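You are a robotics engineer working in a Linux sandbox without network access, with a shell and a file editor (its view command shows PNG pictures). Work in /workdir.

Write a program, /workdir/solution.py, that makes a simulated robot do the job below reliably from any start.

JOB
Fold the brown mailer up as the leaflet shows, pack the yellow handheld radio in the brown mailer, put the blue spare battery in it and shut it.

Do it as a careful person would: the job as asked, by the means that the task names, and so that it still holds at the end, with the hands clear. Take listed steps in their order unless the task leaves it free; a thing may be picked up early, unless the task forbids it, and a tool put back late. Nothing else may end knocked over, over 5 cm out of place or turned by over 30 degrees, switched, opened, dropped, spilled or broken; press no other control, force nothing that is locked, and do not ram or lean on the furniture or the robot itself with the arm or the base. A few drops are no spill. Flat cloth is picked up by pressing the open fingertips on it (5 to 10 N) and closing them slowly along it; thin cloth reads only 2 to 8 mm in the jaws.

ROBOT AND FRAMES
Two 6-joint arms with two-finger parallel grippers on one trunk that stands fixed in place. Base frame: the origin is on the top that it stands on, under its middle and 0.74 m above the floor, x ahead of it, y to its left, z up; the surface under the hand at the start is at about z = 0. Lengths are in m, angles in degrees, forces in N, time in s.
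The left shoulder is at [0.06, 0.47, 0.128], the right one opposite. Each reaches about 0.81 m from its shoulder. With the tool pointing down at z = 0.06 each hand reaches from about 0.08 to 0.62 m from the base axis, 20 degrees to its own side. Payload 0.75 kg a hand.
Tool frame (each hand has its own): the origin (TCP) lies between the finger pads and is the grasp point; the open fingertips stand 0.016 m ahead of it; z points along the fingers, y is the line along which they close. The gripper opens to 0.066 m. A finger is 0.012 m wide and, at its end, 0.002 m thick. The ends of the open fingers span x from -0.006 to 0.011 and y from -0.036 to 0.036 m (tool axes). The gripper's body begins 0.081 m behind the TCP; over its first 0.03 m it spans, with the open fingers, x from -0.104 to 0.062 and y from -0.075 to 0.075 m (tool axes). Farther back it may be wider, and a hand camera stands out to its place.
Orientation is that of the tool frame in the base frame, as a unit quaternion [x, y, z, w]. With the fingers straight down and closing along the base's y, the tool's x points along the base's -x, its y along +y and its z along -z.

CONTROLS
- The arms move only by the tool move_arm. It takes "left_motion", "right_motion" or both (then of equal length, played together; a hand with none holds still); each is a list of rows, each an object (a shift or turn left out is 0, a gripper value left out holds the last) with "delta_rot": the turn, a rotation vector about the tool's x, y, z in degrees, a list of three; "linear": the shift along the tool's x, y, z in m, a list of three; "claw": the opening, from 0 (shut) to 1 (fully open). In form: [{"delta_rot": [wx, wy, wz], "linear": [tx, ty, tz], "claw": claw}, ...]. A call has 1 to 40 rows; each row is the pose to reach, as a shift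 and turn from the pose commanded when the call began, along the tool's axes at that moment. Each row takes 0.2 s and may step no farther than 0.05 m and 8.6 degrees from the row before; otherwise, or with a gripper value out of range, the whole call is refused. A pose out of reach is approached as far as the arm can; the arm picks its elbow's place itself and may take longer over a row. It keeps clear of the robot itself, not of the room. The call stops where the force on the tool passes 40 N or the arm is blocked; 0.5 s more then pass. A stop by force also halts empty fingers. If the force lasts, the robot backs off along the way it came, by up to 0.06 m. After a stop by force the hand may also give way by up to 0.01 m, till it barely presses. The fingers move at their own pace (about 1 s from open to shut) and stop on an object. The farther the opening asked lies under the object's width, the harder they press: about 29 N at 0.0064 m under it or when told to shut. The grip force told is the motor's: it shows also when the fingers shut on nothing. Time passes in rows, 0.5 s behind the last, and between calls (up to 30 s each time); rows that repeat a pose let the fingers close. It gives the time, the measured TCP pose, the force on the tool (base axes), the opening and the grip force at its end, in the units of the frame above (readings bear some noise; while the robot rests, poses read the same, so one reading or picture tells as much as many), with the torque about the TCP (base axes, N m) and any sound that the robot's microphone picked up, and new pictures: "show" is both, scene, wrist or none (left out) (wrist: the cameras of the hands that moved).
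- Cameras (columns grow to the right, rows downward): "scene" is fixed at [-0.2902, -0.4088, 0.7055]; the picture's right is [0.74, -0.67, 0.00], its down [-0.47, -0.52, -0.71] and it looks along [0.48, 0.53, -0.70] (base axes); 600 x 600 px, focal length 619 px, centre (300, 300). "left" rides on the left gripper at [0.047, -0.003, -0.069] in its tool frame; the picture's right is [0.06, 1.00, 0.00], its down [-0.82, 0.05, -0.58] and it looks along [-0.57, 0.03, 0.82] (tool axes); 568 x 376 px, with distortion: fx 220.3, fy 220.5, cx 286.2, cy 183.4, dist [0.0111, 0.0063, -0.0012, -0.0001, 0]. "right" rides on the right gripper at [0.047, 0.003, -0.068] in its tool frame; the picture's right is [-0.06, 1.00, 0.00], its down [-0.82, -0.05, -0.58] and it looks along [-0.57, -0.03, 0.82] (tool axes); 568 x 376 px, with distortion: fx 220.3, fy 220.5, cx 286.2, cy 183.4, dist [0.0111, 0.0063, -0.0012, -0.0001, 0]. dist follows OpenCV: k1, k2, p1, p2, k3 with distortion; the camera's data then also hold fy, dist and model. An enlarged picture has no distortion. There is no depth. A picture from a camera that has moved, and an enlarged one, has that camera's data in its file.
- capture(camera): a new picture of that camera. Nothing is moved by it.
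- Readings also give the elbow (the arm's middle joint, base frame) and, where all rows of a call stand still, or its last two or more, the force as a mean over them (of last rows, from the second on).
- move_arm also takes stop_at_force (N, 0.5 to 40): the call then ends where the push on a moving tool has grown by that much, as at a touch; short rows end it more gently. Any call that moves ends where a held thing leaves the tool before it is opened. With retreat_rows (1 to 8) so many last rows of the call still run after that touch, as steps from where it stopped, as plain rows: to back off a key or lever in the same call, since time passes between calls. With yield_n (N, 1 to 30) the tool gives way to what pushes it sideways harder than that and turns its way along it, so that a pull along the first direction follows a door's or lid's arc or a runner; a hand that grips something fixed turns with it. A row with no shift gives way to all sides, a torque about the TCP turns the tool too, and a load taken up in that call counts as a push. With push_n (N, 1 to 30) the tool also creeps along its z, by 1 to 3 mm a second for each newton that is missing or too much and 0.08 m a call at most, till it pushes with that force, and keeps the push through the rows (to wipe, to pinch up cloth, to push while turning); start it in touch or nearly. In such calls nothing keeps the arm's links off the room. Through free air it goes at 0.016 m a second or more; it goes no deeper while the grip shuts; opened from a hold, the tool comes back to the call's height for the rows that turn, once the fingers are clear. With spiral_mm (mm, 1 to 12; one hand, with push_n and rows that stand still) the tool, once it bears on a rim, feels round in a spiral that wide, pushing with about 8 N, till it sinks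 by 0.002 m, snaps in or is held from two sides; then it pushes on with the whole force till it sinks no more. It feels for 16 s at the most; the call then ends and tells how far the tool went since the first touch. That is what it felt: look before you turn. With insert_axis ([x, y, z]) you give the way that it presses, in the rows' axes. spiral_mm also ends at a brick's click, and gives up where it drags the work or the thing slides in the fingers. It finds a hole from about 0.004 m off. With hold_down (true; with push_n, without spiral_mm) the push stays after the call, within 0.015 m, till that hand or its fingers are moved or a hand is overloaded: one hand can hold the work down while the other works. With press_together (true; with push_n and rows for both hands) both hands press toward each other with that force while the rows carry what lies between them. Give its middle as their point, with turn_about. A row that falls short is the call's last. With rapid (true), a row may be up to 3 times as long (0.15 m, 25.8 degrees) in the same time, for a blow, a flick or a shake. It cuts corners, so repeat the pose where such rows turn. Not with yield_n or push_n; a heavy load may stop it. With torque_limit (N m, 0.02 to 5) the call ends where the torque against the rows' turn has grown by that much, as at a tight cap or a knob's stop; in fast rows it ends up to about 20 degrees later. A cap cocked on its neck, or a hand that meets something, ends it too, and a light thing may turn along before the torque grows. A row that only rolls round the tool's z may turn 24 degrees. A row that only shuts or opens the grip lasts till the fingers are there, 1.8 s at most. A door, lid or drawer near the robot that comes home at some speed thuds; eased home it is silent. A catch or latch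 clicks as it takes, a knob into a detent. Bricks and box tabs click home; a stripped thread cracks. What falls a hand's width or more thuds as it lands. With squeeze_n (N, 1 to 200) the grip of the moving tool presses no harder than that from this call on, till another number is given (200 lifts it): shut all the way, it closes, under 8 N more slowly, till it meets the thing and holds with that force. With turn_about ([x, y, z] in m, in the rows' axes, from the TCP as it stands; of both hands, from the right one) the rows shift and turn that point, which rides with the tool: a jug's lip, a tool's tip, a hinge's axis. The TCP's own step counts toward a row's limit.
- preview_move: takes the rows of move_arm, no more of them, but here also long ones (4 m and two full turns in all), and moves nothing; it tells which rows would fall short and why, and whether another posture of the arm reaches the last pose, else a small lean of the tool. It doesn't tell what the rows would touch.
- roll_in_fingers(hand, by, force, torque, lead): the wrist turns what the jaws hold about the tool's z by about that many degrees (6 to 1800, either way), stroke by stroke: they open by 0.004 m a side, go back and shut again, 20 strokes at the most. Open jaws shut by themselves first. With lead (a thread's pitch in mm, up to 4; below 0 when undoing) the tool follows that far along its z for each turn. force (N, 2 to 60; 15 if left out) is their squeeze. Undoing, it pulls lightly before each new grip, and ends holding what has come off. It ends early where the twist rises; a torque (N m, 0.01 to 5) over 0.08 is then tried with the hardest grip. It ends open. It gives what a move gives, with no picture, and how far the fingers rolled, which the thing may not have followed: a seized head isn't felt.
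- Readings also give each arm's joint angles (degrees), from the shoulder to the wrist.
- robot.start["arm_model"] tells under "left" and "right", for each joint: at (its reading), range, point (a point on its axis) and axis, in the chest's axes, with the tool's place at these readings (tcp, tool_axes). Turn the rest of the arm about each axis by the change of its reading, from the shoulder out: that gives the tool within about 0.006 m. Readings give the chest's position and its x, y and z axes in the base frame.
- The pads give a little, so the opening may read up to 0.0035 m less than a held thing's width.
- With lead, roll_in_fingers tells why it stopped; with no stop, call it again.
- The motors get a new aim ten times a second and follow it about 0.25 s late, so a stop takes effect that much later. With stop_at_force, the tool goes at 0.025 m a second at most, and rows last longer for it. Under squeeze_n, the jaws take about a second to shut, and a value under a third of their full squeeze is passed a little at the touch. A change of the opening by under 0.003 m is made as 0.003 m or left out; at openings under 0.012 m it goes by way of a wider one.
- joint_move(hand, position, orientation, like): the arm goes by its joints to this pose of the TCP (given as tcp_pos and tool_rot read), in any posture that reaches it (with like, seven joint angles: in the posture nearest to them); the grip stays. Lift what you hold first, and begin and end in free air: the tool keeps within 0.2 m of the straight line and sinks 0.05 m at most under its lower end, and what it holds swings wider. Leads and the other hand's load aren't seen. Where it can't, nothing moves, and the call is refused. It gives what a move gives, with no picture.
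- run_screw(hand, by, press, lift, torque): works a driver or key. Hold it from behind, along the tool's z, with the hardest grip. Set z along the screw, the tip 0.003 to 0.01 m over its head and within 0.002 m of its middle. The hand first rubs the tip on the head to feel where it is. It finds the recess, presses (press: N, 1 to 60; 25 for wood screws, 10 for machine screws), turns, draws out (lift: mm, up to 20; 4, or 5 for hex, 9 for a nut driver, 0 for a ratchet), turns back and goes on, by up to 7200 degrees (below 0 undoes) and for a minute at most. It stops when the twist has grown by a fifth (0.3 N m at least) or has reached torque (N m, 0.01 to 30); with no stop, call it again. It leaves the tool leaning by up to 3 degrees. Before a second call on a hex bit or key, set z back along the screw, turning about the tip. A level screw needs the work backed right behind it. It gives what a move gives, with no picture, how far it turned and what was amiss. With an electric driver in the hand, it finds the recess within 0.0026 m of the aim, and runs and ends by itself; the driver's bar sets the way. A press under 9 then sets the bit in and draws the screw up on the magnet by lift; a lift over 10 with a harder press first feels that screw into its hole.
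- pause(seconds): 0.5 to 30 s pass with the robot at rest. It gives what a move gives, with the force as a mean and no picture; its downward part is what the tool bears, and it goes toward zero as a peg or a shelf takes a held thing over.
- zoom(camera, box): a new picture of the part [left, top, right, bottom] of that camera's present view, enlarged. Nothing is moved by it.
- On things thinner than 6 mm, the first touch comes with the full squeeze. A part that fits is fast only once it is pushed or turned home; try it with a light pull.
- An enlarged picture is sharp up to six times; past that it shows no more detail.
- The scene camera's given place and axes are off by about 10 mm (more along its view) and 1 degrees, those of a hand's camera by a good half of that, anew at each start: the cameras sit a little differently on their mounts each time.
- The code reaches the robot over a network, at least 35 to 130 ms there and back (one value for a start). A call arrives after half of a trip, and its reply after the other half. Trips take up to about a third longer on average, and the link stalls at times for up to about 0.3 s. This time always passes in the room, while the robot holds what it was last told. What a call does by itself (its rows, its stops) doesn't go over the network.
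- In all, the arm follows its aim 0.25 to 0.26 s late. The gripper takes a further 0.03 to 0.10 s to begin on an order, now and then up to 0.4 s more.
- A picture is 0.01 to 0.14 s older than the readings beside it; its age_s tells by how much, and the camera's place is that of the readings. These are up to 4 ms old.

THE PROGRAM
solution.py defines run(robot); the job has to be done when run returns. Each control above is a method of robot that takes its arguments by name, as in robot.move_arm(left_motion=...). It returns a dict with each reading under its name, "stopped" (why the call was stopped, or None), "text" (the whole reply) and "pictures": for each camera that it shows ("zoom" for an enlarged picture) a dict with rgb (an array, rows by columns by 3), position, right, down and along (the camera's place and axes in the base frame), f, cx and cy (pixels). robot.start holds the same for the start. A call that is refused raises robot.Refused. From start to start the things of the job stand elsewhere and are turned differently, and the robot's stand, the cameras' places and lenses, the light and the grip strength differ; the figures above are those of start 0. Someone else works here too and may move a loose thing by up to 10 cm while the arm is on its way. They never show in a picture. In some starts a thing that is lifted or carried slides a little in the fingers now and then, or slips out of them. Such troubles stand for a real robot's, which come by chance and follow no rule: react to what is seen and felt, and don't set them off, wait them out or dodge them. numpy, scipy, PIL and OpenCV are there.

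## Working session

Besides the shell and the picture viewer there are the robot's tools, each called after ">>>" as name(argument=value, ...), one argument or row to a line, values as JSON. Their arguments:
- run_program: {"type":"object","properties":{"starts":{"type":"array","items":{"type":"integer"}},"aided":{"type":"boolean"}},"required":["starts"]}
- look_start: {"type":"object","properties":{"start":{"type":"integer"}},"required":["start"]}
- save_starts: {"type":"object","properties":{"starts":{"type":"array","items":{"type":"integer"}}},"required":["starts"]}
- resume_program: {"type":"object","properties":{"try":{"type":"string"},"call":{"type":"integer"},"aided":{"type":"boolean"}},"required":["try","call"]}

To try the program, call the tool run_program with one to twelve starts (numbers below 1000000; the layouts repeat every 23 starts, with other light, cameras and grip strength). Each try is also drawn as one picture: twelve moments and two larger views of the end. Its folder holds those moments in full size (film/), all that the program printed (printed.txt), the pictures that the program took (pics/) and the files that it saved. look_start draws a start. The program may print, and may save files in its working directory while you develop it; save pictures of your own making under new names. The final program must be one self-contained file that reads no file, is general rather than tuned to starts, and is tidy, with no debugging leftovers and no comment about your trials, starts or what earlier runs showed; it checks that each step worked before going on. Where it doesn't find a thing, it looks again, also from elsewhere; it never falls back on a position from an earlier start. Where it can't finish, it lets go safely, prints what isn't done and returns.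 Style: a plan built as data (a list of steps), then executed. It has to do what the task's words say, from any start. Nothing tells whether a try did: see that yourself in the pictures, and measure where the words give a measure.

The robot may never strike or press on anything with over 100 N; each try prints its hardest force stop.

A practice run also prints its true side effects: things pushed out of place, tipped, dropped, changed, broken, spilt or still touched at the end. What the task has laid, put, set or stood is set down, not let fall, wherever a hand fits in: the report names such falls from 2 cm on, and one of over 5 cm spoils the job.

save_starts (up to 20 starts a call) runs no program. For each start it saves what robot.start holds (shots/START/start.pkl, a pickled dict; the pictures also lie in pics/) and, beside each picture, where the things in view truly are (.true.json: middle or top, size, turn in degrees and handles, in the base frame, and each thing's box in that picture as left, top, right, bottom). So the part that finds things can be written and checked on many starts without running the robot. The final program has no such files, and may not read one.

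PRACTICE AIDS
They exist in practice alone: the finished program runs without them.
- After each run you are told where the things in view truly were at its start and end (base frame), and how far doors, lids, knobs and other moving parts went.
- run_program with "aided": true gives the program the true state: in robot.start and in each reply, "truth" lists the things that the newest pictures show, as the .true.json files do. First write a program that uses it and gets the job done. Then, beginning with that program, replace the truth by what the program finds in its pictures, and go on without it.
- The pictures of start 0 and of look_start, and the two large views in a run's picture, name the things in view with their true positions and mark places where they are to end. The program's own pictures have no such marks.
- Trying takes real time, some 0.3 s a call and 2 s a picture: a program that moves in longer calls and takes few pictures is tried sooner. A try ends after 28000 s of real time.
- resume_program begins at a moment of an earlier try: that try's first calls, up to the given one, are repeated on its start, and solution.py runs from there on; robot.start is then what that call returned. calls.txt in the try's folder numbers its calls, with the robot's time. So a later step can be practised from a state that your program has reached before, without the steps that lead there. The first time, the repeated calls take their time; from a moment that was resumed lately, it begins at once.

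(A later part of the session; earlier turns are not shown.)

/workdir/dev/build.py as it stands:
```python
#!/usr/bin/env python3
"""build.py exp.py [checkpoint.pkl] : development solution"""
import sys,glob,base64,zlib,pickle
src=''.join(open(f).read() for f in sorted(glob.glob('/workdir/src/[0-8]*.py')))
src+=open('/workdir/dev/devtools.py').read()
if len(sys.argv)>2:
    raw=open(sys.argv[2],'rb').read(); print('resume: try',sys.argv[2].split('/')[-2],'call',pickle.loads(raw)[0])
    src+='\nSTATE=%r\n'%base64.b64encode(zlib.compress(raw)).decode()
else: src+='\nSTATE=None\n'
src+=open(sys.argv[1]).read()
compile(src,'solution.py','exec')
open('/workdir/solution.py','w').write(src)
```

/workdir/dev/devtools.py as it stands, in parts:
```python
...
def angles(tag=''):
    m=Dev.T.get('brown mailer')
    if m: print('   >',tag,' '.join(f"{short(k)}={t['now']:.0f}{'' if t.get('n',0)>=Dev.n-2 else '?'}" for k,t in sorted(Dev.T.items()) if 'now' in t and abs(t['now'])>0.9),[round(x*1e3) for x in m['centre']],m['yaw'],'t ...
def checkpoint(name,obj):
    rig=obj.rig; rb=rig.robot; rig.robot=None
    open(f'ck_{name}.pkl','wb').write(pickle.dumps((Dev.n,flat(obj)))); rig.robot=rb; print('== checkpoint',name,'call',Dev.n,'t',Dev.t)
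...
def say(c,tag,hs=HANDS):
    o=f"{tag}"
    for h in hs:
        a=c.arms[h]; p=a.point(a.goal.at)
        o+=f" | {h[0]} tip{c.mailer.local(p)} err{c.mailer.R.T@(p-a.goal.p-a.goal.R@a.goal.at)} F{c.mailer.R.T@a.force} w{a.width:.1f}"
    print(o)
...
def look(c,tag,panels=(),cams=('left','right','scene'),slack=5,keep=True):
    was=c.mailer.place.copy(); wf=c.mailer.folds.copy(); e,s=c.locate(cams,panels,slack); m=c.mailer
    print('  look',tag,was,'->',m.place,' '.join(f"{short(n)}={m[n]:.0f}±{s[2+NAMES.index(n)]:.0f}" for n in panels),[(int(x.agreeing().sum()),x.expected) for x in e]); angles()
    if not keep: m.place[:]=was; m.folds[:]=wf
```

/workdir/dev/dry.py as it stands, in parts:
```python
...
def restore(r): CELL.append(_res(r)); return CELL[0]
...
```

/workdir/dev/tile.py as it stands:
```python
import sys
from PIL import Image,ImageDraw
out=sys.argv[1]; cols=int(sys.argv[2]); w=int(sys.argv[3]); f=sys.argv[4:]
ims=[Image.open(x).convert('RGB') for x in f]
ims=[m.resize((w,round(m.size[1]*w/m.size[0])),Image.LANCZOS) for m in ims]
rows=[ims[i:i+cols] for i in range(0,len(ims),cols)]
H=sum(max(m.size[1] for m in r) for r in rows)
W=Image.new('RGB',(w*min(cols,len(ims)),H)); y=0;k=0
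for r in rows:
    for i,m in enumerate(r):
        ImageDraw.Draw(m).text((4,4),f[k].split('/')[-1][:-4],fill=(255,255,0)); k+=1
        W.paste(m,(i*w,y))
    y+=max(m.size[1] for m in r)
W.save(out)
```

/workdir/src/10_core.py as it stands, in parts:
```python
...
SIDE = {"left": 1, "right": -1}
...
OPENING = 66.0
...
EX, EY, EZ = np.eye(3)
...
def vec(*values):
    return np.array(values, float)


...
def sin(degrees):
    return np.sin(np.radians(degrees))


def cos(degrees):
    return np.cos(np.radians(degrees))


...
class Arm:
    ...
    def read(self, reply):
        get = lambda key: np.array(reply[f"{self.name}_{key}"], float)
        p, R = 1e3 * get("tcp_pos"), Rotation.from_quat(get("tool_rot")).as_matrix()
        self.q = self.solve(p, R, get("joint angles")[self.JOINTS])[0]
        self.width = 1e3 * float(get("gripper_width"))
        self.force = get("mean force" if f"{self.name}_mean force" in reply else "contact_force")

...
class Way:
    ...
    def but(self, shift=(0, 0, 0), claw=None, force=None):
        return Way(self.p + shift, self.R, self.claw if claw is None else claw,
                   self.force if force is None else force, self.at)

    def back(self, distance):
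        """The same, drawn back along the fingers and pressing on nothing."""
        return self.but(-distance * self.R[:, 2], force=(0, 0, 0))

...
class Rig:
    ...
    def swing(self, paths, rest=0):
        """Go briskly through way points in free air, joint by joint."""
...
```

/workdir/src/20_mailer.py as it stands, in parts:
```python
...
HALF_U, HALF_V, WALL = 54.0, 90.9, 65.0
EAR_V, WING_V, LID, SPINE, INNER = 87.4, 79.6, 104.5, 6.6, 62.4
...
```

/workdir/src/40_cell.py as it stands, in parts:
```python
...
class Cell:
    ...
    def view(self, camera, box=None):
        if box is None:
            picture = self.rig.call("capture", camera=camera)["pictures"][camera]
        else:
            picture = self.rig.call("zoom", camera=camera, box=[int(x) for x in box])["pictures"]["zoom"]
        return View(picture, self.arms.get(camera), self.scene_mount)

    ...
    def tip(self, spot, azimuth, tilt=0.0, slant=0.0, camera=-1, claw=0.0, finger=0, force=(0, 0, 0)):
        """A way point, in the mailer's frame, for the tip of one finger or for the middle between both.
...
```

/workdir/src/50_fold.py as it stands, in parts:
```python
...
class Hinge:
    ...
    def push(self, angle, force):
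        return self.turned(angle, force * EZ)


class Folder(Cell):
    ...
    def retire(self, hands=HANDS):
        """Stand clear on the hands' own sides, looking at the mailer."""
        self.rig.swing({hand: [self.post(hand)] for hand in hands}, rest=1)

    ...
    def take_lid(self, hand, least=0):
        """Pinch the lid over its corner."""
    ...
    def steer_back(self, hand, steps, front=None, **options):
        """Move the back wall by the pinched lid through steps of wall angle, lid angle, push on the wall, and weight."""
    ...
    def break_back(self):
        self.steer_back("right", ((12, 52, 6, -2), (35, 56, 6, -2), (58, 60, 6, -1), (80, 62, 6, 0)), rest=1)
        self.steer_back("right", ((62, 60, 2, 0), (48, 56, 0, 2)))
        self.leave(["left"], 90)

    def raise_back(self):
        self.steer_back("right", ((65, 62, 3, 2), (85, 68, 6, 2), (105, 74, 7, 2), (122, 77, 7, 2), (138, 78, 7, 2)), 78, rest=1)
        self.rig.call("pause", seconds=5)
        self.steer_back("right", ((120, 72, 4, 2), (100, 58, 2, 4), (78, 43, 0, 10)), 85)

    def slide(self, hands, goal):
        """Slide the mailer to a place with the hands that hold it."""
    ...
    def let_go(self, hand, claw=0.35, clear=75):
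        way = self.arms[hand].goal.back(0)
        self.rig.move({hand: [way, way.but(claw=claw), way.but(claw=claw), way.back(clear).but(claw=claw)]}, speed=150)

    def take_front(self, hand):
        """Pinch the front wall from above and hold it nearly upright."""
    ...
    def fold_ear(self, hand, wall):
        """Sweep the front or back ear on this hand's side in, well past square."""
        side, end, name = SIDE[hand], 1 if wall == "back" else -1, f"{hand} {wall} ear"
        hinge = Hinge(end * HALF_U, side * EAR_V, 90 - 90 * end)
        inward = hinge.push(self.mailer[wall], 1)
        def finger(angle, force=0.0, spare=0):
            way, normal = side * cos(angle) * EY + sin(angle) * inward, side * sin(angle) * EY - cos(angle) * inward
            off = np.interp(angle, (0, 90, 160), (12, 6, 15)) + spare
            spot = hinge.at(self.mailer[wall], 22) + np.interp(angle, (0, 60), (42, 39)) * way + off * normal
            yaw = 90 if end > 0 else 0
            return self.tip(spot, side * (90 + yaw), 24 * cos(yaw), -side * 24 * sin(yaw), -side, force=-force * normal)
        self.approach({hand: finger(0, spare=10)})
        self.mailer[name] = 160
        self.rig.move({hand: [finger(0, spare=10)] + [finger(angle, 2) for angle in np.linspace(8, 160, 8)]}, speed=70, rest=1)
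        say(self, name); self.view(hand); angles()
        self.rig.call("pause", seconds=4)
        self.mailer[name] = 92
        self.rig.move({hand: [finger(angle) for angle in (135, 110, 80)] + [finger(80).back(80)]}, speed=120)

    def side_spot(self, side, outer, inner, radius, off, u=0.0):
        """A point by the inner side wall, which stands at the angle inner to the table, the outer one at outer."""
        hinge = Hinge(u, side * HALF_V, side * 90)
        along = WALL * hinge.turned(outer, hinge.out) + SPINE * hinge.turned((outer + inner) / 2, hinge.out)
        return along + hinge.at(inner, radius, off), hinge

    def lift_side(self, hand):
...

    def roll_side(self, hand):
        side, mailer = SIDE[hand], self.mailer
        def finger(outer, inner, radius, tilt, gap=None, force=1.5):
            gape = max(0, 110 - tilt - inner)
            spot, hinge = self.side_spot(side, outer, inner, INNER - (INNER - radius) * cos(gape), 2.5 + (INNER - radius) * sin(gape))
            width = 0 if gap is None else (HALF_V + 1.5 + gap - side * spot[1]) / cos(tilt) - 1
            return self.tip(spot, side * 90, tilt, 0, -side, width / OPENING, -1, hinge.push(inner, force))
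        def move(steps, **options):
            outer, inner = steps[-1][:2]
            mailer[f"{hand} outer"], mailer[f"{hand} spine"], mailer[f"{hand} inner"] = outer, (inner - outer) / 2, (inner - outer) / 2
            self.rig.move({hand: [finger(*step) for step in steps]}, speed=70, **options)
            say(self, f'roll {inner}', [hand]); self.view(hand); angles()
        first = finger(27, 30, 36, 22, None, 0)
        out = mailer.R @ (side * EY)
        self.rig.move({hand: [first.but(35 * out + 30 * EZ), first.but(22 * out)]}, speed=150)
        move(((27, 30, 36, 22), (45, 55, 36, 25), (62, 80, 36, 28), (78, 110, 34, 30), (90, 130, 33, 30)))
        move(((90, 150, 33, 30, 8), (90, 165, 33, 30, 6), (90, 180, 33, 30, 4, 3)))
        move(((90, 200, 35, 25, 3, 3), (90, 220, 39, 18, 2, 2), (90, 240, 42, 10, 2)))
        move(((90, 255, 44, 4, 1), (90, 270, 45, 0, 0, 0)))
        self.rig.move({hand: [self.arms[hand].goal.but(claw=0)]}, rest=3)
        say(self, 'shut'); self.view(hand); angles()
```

```bash
cd /workdir && cut -c1-190 runs/029_start14/printed.txt | sed -n 6,24p; python3 dev/tile.py tmp/a.png 3 480 $(ls runs/029_start14/pics/*.png | tail -5) $(ls runs/029_start14/film/* | tail -1)
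```

```text
  look lid [165. 180. -15.] -> [164.6 180.2 -15.6] back=0±0 lid=36±1 tuck=-2±1 [(100, 211), (294, 404)]
   >  front=84 Lfe=-1 lid=37 Rfe=-1? [167, 182, 2] -105.0 tilt 0
pinched | r tip[157.9 -43.   46.6] err[-1.  -1.  -2.9] F[ 3.1  3.5 -0.4] w2.0
   >  front=84 Lfe=-1 lid=48 Rfe=-1? tuck=1 [167, 182, 2] -105.0 tilt 0
== checkpoint lid call 72 t 124.2
steered | l tip[36.5 42.1  4.1] err[-1.5  1.8  0.6] F[-3.5  1.5 25.7] w0.0 | r tip[ 94.  -42.5 120.6] err[-0.4 -0.5  0.4] F[7.9 1.2 1.2] w2.7
   >  back=74 front=84 Lfe=-1 lid=-7 Rfe=-1? tuck=1 [168, 182, 2] -105.0 tilt 0
steered | l tip[36.5 42.1  4.1] err[-1.5  1.8  0.6] F[-5.   1.2 26.4] w0.0 | r tip[130.3 -42.1 100.6] err[-1.9 -0.1 -0.6] F[ 0.2 -3.9 -0.4] w2.0
   >  back=48 front=84 Lfe=-1 lid=10 Rfe=-1? tuck=1 [168, 182, 2] -105.0 tilt 0
front | l tip[-57.7  51.2  29.9] err[-2.1  1.2 -2.2] F[-4.8  4.3 10.6] w2.0
steered | l tip[-61.5  52.3  29.7] err[-1.2  2.3 -1.8] F[-1.5 -0.1 10.4] w2.0 | r tip[ 11.3 -42.2 106.1] err[-7.3 -0.2  0.4] F[ 2.3  1.3 10.3] w2.0
   >  back=137 front=79 Lbe=-2 Lfe=-1 lid=-56 Rbe=-2 Rfe=-1 tuck=1 [165, 184, 2] -106.0 tilt 0
steered | l tip[-58.   51.4  29.7] err[-1.3  1.4 -2.3] F[-6.2  7.  14.5] w2.0 | r tip[113.7 -43.5 103.4] err[ 0.8 -1.5 -4. ] F[ 1.1 -5.5  9.7] w2.3
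   >  back=74 front=86 Lbe=-1 Lfe=-1? lid=-34 Rbe=-1 Rfe=-1 tuck=1 [165, 183, 2] -106.0 tilt 0
== checkpoint back call 85 t 149.1
left back ear | l tip[33.3 63.2 25.6] err[ 1.5  7.4 -3.1] F[-4.5 12.6  1.8] w0.0 | r tip[120.3 -50.3  90.2] err[  7.4  -8.3 -17.2] F[ 2.9 -5.4  3.4] w2.7
   >  back=65 front=84 Lbe=101 Lfe=-1? Louter=3 lid=5 Rfe=-1? tuck=1 [174, 104, 39] -81.0 tilt 31
== checkpoint ear1 call 91 t 164.6
front | l tip[-58.6  58.7  22.6] err[-3.   8.7 -9.5] F[-1.9  2.8 -0.9] w0.0
```

View /workdir/tmp/a.png

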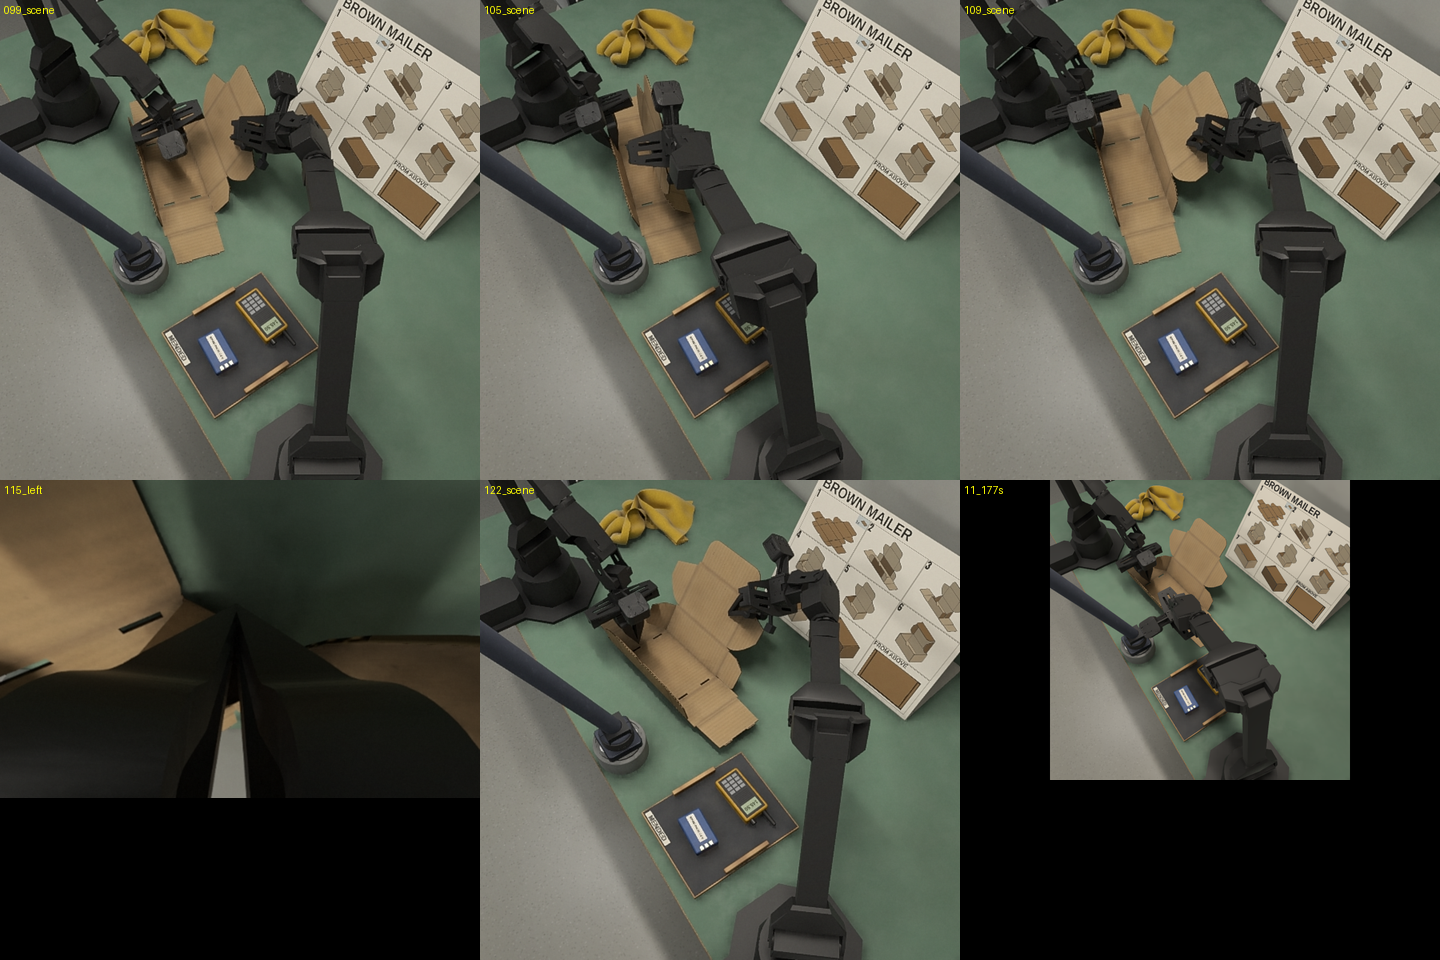

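```bash
cd /workdir && python3 - <<'E'
p='src/50_fold.py'; s=open(p).read()
s=s.replace("            yaw = 90 if end > 0 else 0\n","            yaw = 135 - 45 * end\n")
s=s.replace("(100, 58, 2, 4), (78, 43, 0, 10)), 85)","(100, 62, 2, 1), (74, 52, 0, 0)), 85)\n        self.let_go(\"right\", 0.4, 100)")
s=s.replace('''        self.rig.move({hand: [finger(0, spare=10)] + [finger(angle, 2) for angle in np.linspace(8, 160, 8)]}, speed=70, rest=1)
''','''        self.rig.move({hand: [finger(0, spare=10)] + [finger(angle, 2) for angle in np.linspace(8, 160, 8)[:3]]}, speed=70)
        say(self, name, [hand]); self.view(hand); angles()
        self.rig.move({hand: [finger(angle, 2) for angle in np.linspace(8, 160, 8)[3:]]}, speed=70, rest=1)
''')
s=s[:s.index("    def roll_side(")]+'''    def roll(self, hand, steps, **options):
        """Push the inner side wall through steps of outer and inner angle, radius, tilt, gap behind the wall, and force."""
        side, mailer = SIDE[hand], self.mailer
        def finger(outer, inner, radius, tilt, gap, force):
            gape = max(0, 110 - tilt - inner)
            spot, hinge = self.side_spot(side, outer, inner, INNER - (INNER - radius) * cos(gape), 2.5 + (INNER - radius) * sin(gape))
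            width = 0 if gap is None else (HALF_V + 1.5 + gap - side * spot[1]) / cos(tilt) - 1
            return self.tip(spot, side * 90, tilt, 0, -side, width / OPENING, -1, hinge.push(inner, force))
        path = [finger(*step) for step in steps]
        if steps[0][0] < 45:
            out = mailer.R @ (side * EY)
            self.rig.move({hand: [path[0].back(0).but(35 * out + 30 * EZ), path[0].back(0).but(22 * out)]}, speed=150)
        outer, inner = steps[-1][:2]
        mailer[f"{hand} outer"], mailer[f"{hand} spine"], mailer[f"{hand} inner"] = outer, (inner - outer) / 2, (inner - outer) / 2
        self.rig.move({hand: path}, speed=70, **options)
        say(self, f'roll {inner}', [hand]); self.view(hand); angles()

    def roll_side(self, hand):
        self.roll(hand, ((27, 30, 36, 22, None, 1.5), (45, 55, 36, 25, None, 1.5), (62, 80, 36, 28, None, 1.5),
                         (78, 110, 34, 30, None, 1.5), (90, 130, 33, 30, None, 1.5), (90, 150, 33, 30, 8, 2),
                         (90, 165, 33, 30, 6, 3), (90, 180, 33, 30, 4, 4), (90, 200, 35, 25, 3, 4), (90, 215, 38, 20, 2, 4)))

    def lock_side(self, hand):
        self.roll(hand, ((90, 230, 41, 14, 2, 3), (90, 245, 43, 8, 2, 2)))
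        self.roll(hand, ((90, 258, 44, 3, 1, 1.5), (90, 270, 45, 0, 0, 0)))
        self.rig.move({hand: [self.arms[hand].goal.but(claw=0)]}, rest=3)
        say(self, 'shut'); self.view(hand); angles()
'''
open(p,'w').write(s)
E
cat > dev/e13.py <<'E'
def run(robot):
    c=restore(robot)
    c.break_back(); c.take_front('left'); c.raise_back(); c.rig.swing({'right':[c.tip((130,-220,170),0,10,-25)]})
    c.slide(['left'],vec(215,138,0)); checkpoint('back',c)
    c.fold_ear('right','back'); c.fold_ear('right','front')
    c.let_go('left'); c.retire(); look(c,'ears',['front','back','lid']); c.take_front('right'); checkpoint('ear2',c); c.fold_ear('left','back'); c.fold_ear('left','front')
    c.let_go('right'); c.retire(); look(c,'ears',['front','back','lid']); c.take_front('left'); checkpoint('ear4',c)
    c.lift_side('right'); c.roll_side('right'); checkpoint('roll',c)
    c.let_go('left'); c.take_lid('left'); c.steer_back('left',((80,54,1,1),(91,56,2.5,3))); checkpoint('up',c); c.lock_side('right')
E
python3 dev/build.py dev/e13.py runs/029_start14/ck_lid.pkl; python3 dev/dry.py | grep -v steer_back
```

```text
resume: try 029_start14 call 72
  6s leave break_back 4 {r.mount/tuck: 6, r.cam/Rwing: 7, r.finger/lid: -1, r.finger/Rwing: -1, r.finger/tuck: -1}
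  7s take_front 4 {r.mount/tuck: 6, r.cam/Rwing: 7, r.finger/lid: -1, r.finger/Rwing: -1, r.finger/tuck: -1}
  9s take_front 9 {r.mount/tuck: 6, r.cam/Rwing: 7, r.finger/lid: -1, r.finger/Rwing: -1, r.finger/tuck: -1}
  22s let_go 9 {r.mount/tuck: 6, r.cam/Rwing: 7, r.finger/lid: -1, r.finger/Rwing: -1, r.finger/tuck: -1}
  25s slide run 6 {l.finger/Lfe: 2}
  29s fold_ear run 7 {r.mount/Rwing: 7, r.finger/Rwing: 2}
  31s fold_ear run 8 {r.rail/Rwing: 0}
  37s fold_ear run 7 {r.rail/Rwing: 6}
  44s fold_ear run 8 {r.finger/Rfe: 2}
  58s take_front 9 {r.finger/Rfe: 2}
  61s fold_ear run 7 {l.mount/Lwing: 7, l.finger/Lwing: 2}
  64s fold_ear run 8 {l.rail/Lwing: 0}
  70s fold_ear run 7 {l.rail/Lwing: 6}
  76s fold_ear run 8 {l.finger/Lfe: 1}
  85s let_go 8 {r.finger/Rfe: 2}
  110s let_go 8 {l.finger/Lfe: 2}
  120s roll lock_side 2 {r.finger/Router: 0, r.cam/lid: 7, r.cam/Rwing: 7, r.finger/Rinner: 0, r.finger/Rspine: 2}
  121s lock_side run 4 {r.cam/lid: 7, r.cam/Rwing: 7, r.finger/Rfe: 1, r.finger/Router: 2, r.finger/Rbe: 0, r.finger/Rinner: 2, r.finger/Rspine: 2}
time 121
```

>>> resume_program(
  try="029_start14",
  call=72,
  aided=true,
)

```text
start 14: the program ran to its end; ended at 265 s after 82 calls; force stops 0; side effects: parcel right back ear is still touched; parcel right front ear is still touched; picture: runs/030_start14/film.png
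truly, at the start (base frame, m): brown mailer middle [0.156, 0.147, 0.002], turned -92.0 degrees; yellow handheld radio middle [0.136, -0.223, 0.021], turned -86.0 degrees; brown mailer inside top [0.16, 0.147, 0.003], turned -92.0 degrees; blue spare battery middle [0.035, -0.221, 0.019], turned -93.0 degrees; brown mailer lid middle [0.327, 0.141, 0.002], turned to -0.0 degrees (shut 90.0, open 0.0); brown mailer back wall middle [0.242, 0.144, 0.002], turned to -0.0 degrees (shut 90.0, open 0.0); brown mailer left lid wing middle [0.331, 0.244, 0.002], turned to 0.0 degrees (shut 90.0, open 0.0); brown mailer left back ear middle [0.245, 0.255, 0.002], turned to 0.0 degrees (shut 90.0, open 0.0); brown mailer tuck flap middle [0.408, 0.138, 0.002], turned to -0.0 degrees (shut 90.0, open 0.0); brown mailer right lid wing middle [0.323, 0.037, 0.002], turned to 0.0 degrees (shut 90.0, open 0.0); brown mailer right back ear middle [0.237, 0.033, 0.002], turned to 0.0 degrees (shut 90.0, open 0.0); brown mailer left outer wall middle [0.161, 0.271, 0.002], turned to -0.0 degrees (shut 90.0, open 0.0); brown mailer left wall top middle [0.162, 0.307, 0.002], turned to 0.0 degrees (shut 90.0, open 0.0); brown mailer right inner wall middle [0.148, -0.047, 0.002], turned to 0.0 degrees (shut 90.0, open 0.0); mailer leaflet middle [0.565, -0.026, 0.133], turned -82.0 degrees; brown mailer right outer wall middle [0.151, 0.024, 0.002], turned to -0.0 degrees (shut 90.0, open 0.0)
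truly, at the end (base frame, m): brown mailer middle [0.18, 0.089, 0.034], turned -72.0 degrees; yellow handheld radio middle [0.136, -0.223, 0.021], turned -86.0 degrees; brown mailer inside top [0.184, 0.09, 0.033], turned -72.0 degrees; blue spare battery middle [0.035, -0.221, 0.019], turned -93.0 degrees; brown mailer right back ear middle [0.264, 0.047, 0.024], turned to 156.4 degrees (shut 90.0, open 0.0); brown mailer back wall middle [0.249, 0.111, 0.016], turned to 62.0 degrees (shut 90.0, open 0.0); brown mailer right front ear middle [0.199, 0.005, 0.081], turned to 95.4 degrees (shut 90.0, open 0.0); brown mailer left lid wing middle [0.295, 0.227, 0.052], turned to 43.6 degrees (shut 90.0, open 0.0); brown mailer front wall middle [0.154, 0.08, 0.094], turned to 83.3 degrees (shut 90.0, open 0.0); brown mailer right outer wall middle [0.217, -0.029, 0.034], turned to 0.5 degrees (shut 90.0, open 0.0); brown mailer left back ear middle [0.21, 0.198, 0.036], turned to 71.7 degrees (shut 90.0, open 0.0); brown mailer lid middle [0.327, 0.136, 0.036], turned to -18.8 degrees (shut 90.0, open 0.0); brown mailer right lid wing middle [0.354, 0.043, 0.053], turned to 45.6 degrees (shut 90.0, open 0.0); brown mailer left front ear middle [0.119, 0.186, 0.094], turned to -0.9 degrees (shut 90.0, open 0.0); brown mailer left outer wall middle [0.142, 0.206, 0.034], turned to 0.1 degrees (shut 90.0, open 0.0); brown mailer right inner wall middle [0.24, -0.096, 0.036], turned to 0.9 degrees (shut 90.0, open 0.0)
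truly, parts that move: brown mailer lid turns from 90 (shut) to 0 (open) degrees: -0 at the start, -58.2 to 84.5 on the way, -18.8 at the end; brown mailer back wall turns from 90 (shut) to 0 (open) degrees: -0 at the start, -0 to 138.7 on the way, 62 at the end; brown mailer left lid wing turns from 90 (shut) to 0 (open) degrees: 0 at the start, 0 to 83.2 on the way, 43.6 at the end; brown mailer left back ear turns from 90 (shut) to 0 (open) degrees: 0 at the start, -5.8 to 125.7 on the way, 71.7 at the end; brown mailer tuck flap turns from 90 (shut) to 0 (open) degrees: -0 at the start, -0 to 8.5 on the way, 1.1 at the end; brown mailer right lid wing turns from 90 (shut) to 0 (open) degrees: 0 at the start, 0 to 91 on the way, 45.6 at the end; brown mailer right back ear turns from 90 (shut) to 0 (open) degrees: 0 at the start, -5.8 to 157.1 on the way, 156.4 at the end; brown mailer left outer wall turns from 90 (shut) to 0 (open) degrees: -0 at the start, -0 to 0.8 on the way, 0.1 at the end
92.0 tilt 0
  look ears [217.2 139.8   1.3] -> [223.3 137.1  -0.8] front=82±0 back=72±0 lid=-14±1 [(138, 352), (167, 377), (283, 439)]
   >  back=73? front=84? Lbe=72 Lwing=46 lid=-16 Rbe=68 Rfe=98 Rwing=46 tuck=1? [226, 139, 2] -91.0 tilt 0
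front | l tip[-113.3   76.6   27.9] err[-57.7  26.6  -4.3] F[-2.1  3.7  0.1] w0.0
== checkpoint ear4 call 129 t 227.1
edge | l tip[-112.9   75.2   29.1] err[-57.3  25.2  -3. ] F[-0.6  0.7 -0.3] w0.0 | r tip[  -5.7 -218.3    2.6] err[-5.7  7.6  1.9] F[-0.9 -3.8 -0.6] w65.5
lifted | r tip[  -4.8 -214.5   38.6] err[-4.8  6.4  1. ] F[ 1.   0.6 -2.8] w65.5
   >  back=73? front=84 Lbe=72 Lwing=46? lid=-16? Rbe=68 Rfe=98 Rwing=46 tuck=1? [227, 149, 2] -92.0 tilt 0
up | l tip[-112.2   74.5   29.4] err[-56.6  24.5  -2.7] F[-1.4 -0.1  0.1] w0.0 | r tip[  -1.1 -122.2  123.8] err[-1.1 -0.5 -4. ] F[-2.5 -8.3 -2.6] w65.5
   >  back=72 front=84 Lbe=72 Lwing=46? lid=-16 Rbe=68 Rfe=98 Rwing=46 tuck=1? [227, 149, 2] -92.0 tilt 0
roll 215 | r tip[  2.4 -57.5  42.6] err[ 2.4 -5.1 -7.2] F[-2.4 -6.7  0.3] w44.1
   >  back=72 front=84 Lbe=72 Lwing=46? lid=-16 Rbe=68 Rfe=98 Rwing=46 tuck=1? [227, 149, 2] -92.0 tilt 0
== checkpoint roll call 141 t 248.0
  look lid [223.3 137.1  -0.8] -> [223.1 146.6  -2.3] back=70±1 lid=-10±2 tuck=-6±1 [(129, 271), (180, 400)]
   >  back=72 front=84 Lbe=72 Lwing=46 lid=-16 Rbe=68 Rfe=98 Rwing=46 tuck=1 [227, 149, 2] -92.0 tilt 0
pinched | l tip[ 56.4  57.6 121.7] err[-51.7  15.6   5.8] F[1.5 0.5 1.8] w0.0
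   >  back=65 front=84 Lbe=72 Lwing=44 lid=-19 Rbe=157 Rfe=94 Rwing=46 tuck=1 [176, 66, 30] -72.0 tilt 32
steered | l tip[ 30.2  55.5 119.4] err[-57.3  13.5   1.5] F[ 3.9 -0.9 -0.4] w0.0 | r tip[  3.8 -65.5  43.1] err[ 1.8 -3.5 -6.7] F[-0.9 -3.   0.7] w44.1
   >  back=65 front=84 Lbe=72 Lwing=44 lid=-19 Rbe=157 Rfe=94 Rwing=46 tuck=1 [176, 66, 30] -72.0 tilt 32
== checkpoint up call 148 t 260.6
roll 245 | r tip[  2.4 -65.6  30.5] err[ 2.4 -1.6  0.5] F[-1.8 -7.9  0.4] w29.6
   >  back=63 front=83 Lbe=72 Lwing=44 lid=-19 Rbe=157 Rfe=95 Rwing=46 tuck=1 [177, 81, 33] -72.0 tilt 35
roll 270 | r tip[  1.1 -81.4  25.9] err[1.1 0.4 4.4] F[-2.7 -8.3  0.1] w9.0
   >  back=62 front=83 Lbe=72 Lwing=44 lid=-19 Rbe=153 Rfe=95 Rwing=46 tuck=1 [178, 89, 35] -72.0 tilt 37
shut | l tip[ 29.2  55.6 119.3] err[-58.3  13.6   1.4] F[ 3.9 -1.2 -0.9] w0.0 | r tip[  0.9 -80.3  26. ] err[0.9 1.5 4.5] F[-1.1 -3.8  0.9] w0.0
   >  back=62 front=83 Lbe=72 Lwing=44 lid=-19 Rbe=156 Rfe=95 Rwing=46 tuck=1? [180, 89, 34] -72.0 tilt 37
```

```bash
cd /workdir && cut -c1-170 runs/030_start14/printed.txt | sed -n 9,42p
```

```text
   >  back=70 front=87 Lbe=-1 Lfe=-1? lid=-19 Rbe=-1 Rfe=-1 tuck=1 [165, 183, 3] -106.0 tilt 1
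== checkpoint back call 87 t 152.7
right back ear | r tip[  38.2 -122.5   26.2] err[ 2.6 -3.8 -3.5] F[ 1.8 -4.6 -4.4] w0.0
   >  back=95 front=87 Lbe=-1 Lfe=-1? lid=-19? Rbe=30 Rfe=-1 tuck=1? [217, 141, 4] -90.0 tilt 2
right back ear | l tip[-53.9  52.3  29.3] err[ 2.8  2.3 -2.7] F[ 1.1  6.3 11. ] w3.1 | r tip[ 45.7 -60.7  32.4] err[12.  -4.8  2.2] F[-2.8 -8.5  1.3] w0.0
   >  back=75 front=85 Lbe=-1 Lfe=-1? lid=-16 Rbe=119 Rfe=-1 Rinner=1 Rwing=91 Rtop=1 tuck=1? [227, 149, 2] -83.0 tilt 0
right front ear | r tip[ -30.1 -117.9   28.3] err[0.4 0.7 2.7] F[-2.6 -5.2  0.1] w0.0
   >  back=72 front=85 Lbe=-1 Lfe=-1 lid=-16? Rbe=68 Rfe=46 Rwing=51 Rtop=1 tuck=1? [222, 143, 2] -87.0 tilt 0
right front ear | l tip[-55.   51.3  29. ] err[ 1.7  1.3 -3.1] F[0.1 3.7 9.2] w2.0 | r tip[-34.  -54.   28.2] err[-5.4  1.9  2.3] F[-0.7 -6.6  0.7] w0.0
   >  back=69 front=85 Lbe=-1 Lfe=-1 lid=-16? Rbe=68 Rfe=170 Rwing=51 Rtop=1 tuck=1? [221, 142, 2] -88.0 tilt 0
  look ears [215. 138.   0.] -> [217.2 139.8   1.3] front=82±0 back=65±0 lid=-13±1 [(238, 400), (282, 441), (298, 431)]
   >  back=67? front=84? Lfe=-1 lid=-16? Rbe=68 Rfe=98 Rwing=46 tuck=1? [220, 141, 2] -89.0 tilt 0
front | r tip[-55.4 -50.6  36.1] err[ 0.2 -0.6  4. ] F[-2.  -5.5 14.1] w2.0
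== checkpoint ear2 call 108 t 190.2
left back ear | l tip[ 42.6 120.4  32. ] err[ 2.6  1.7 -0.1] F[ 5.7  3.3 -0.5] w0.0
   >  back=93 front=88 Lbe=33 Lfe=-1 Lwing=2 lid=-16? Rbe=68 Rfe=98 Rwing=46? tuck=1? [222, 141, 3] -89.0 tilt 2
left back ear | l tip[41.7 58.3 33.3] err[3.6 2.4 0.4] F[-1.8  4.7  1.2] w0.0 | r tip[-52.6 -51.1  35.8] err[ 3.  -1.1  3.7] F[-1.  -6.5 13.9] w2.7
   >  back=72 front=87 Lbe=124 Lfe=-1 Lwing=82 lid=-16 Rbe=68 Rfe=98 Rwing=46? tuck=1? [229, 136, 2] -93.0 tilt 0
   !! 117 ["left hand out of reach, approached as far as the arm can: row 1 (row 1: the arm would meet the robot's body; short by 0.012 m and 0.0 degrees)"]
left front ear | l tip[-76.4 134.4  34.7] err[-46.7  15.7   9.9] F[-0.3  0.   1.9] w0.0
   >  back=73 front=87 Lbe=72 Lfe=-1 Lwing=46? lid=-16? Rbe=68 Rfe=98 Rwing=46? tuck=1? [228, 138, 2] -92.0 tilt 0
left front ear | l tip[-81.8  76.3  27.5] err[-54.1  20.5   2.6] F[-1.3  3.6 -0.1] w0.0 | r tip[-52.7 -50.6  35.8] err[ 2.9 -0.6  3.7] F[-0.4 -3.6 12.6] w2.3
   >  back=73 front=87 Lbe=72 Lwing=46? lid=-16? Rbe=68 Rfe=98 Rwing=46? tuck=1? [228, 138, 2] -92.0 tilt 0
  look ears [217.2 139.8   1.3] -> [223.3 137.1  -0.8] front=82±0 back=72±0 lid=-14±1 [(138, 352), (167, 377), (283, 439)]
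   >  back=73? front=84? Lbe=72 Lwing=46 lid=-16 Rbe=68 Rfe=98 Rwing=46 tuck=1? [226, 139, 2] -91.0 tilt 0
front | l tip[-113.3   76.6   27.9] err[-57.7  26.6  -4.3] F[-2.1  3.7  0.1] w0.0
== checkpoint ear4 call 129 t 227.1
edge | l tip[-112.9   75.2   29.1] err[-57.3  25.2  -3. ] F[-0.6  0.7 -0.3] w0.0 | r tip[  -5.7 -218.3    2.6] err[-5.7  7.6  1.9] F[-0.9 -3.8 -0.6] w65.5
lifted | r tip[  -4.8 -214.5   38.6] err[-4.8  6.4  1. ] F[ 1.   0.6 -2.8] w65.5
   >  back=73? front=84 Lbe=72 Lwing=46? lid=-16? Rbe=68 Rfe=98 Rwing=46 tuck=1? [227, 149, 2] -92.0 tilt 0
up | l tip[-112.2   74.5   29.4] err[-56.6  24.5  -2.7] F[-1.4 -0.1  0.1] w0.0 | r tip[  -1.1 -122.2  123.8] err[-1.1 -0.5 -4. ] F[-2.5 -8.3 -2.6] w65.5
   >  back=72 front=84 Lbe=72 Lwing=46? lid=-16 Rbe=68 Rfe=98 Rwing=46 tuck=1? [227, 149, 2] -92.0 tilt 0
roll 215 | r tip[  2.4 -57.5  42.6] err[ 2.4 -5.1 -7.2] F[-2.4 -6.7  0.3] w44.1
   >  back=72 front=84 Lbe=72 Lwing=46? lid=-16 Rbe=68 Rfe=98 Rwing=46 tuck=1? [227, 149, 2] -92.0 tilt 0
```

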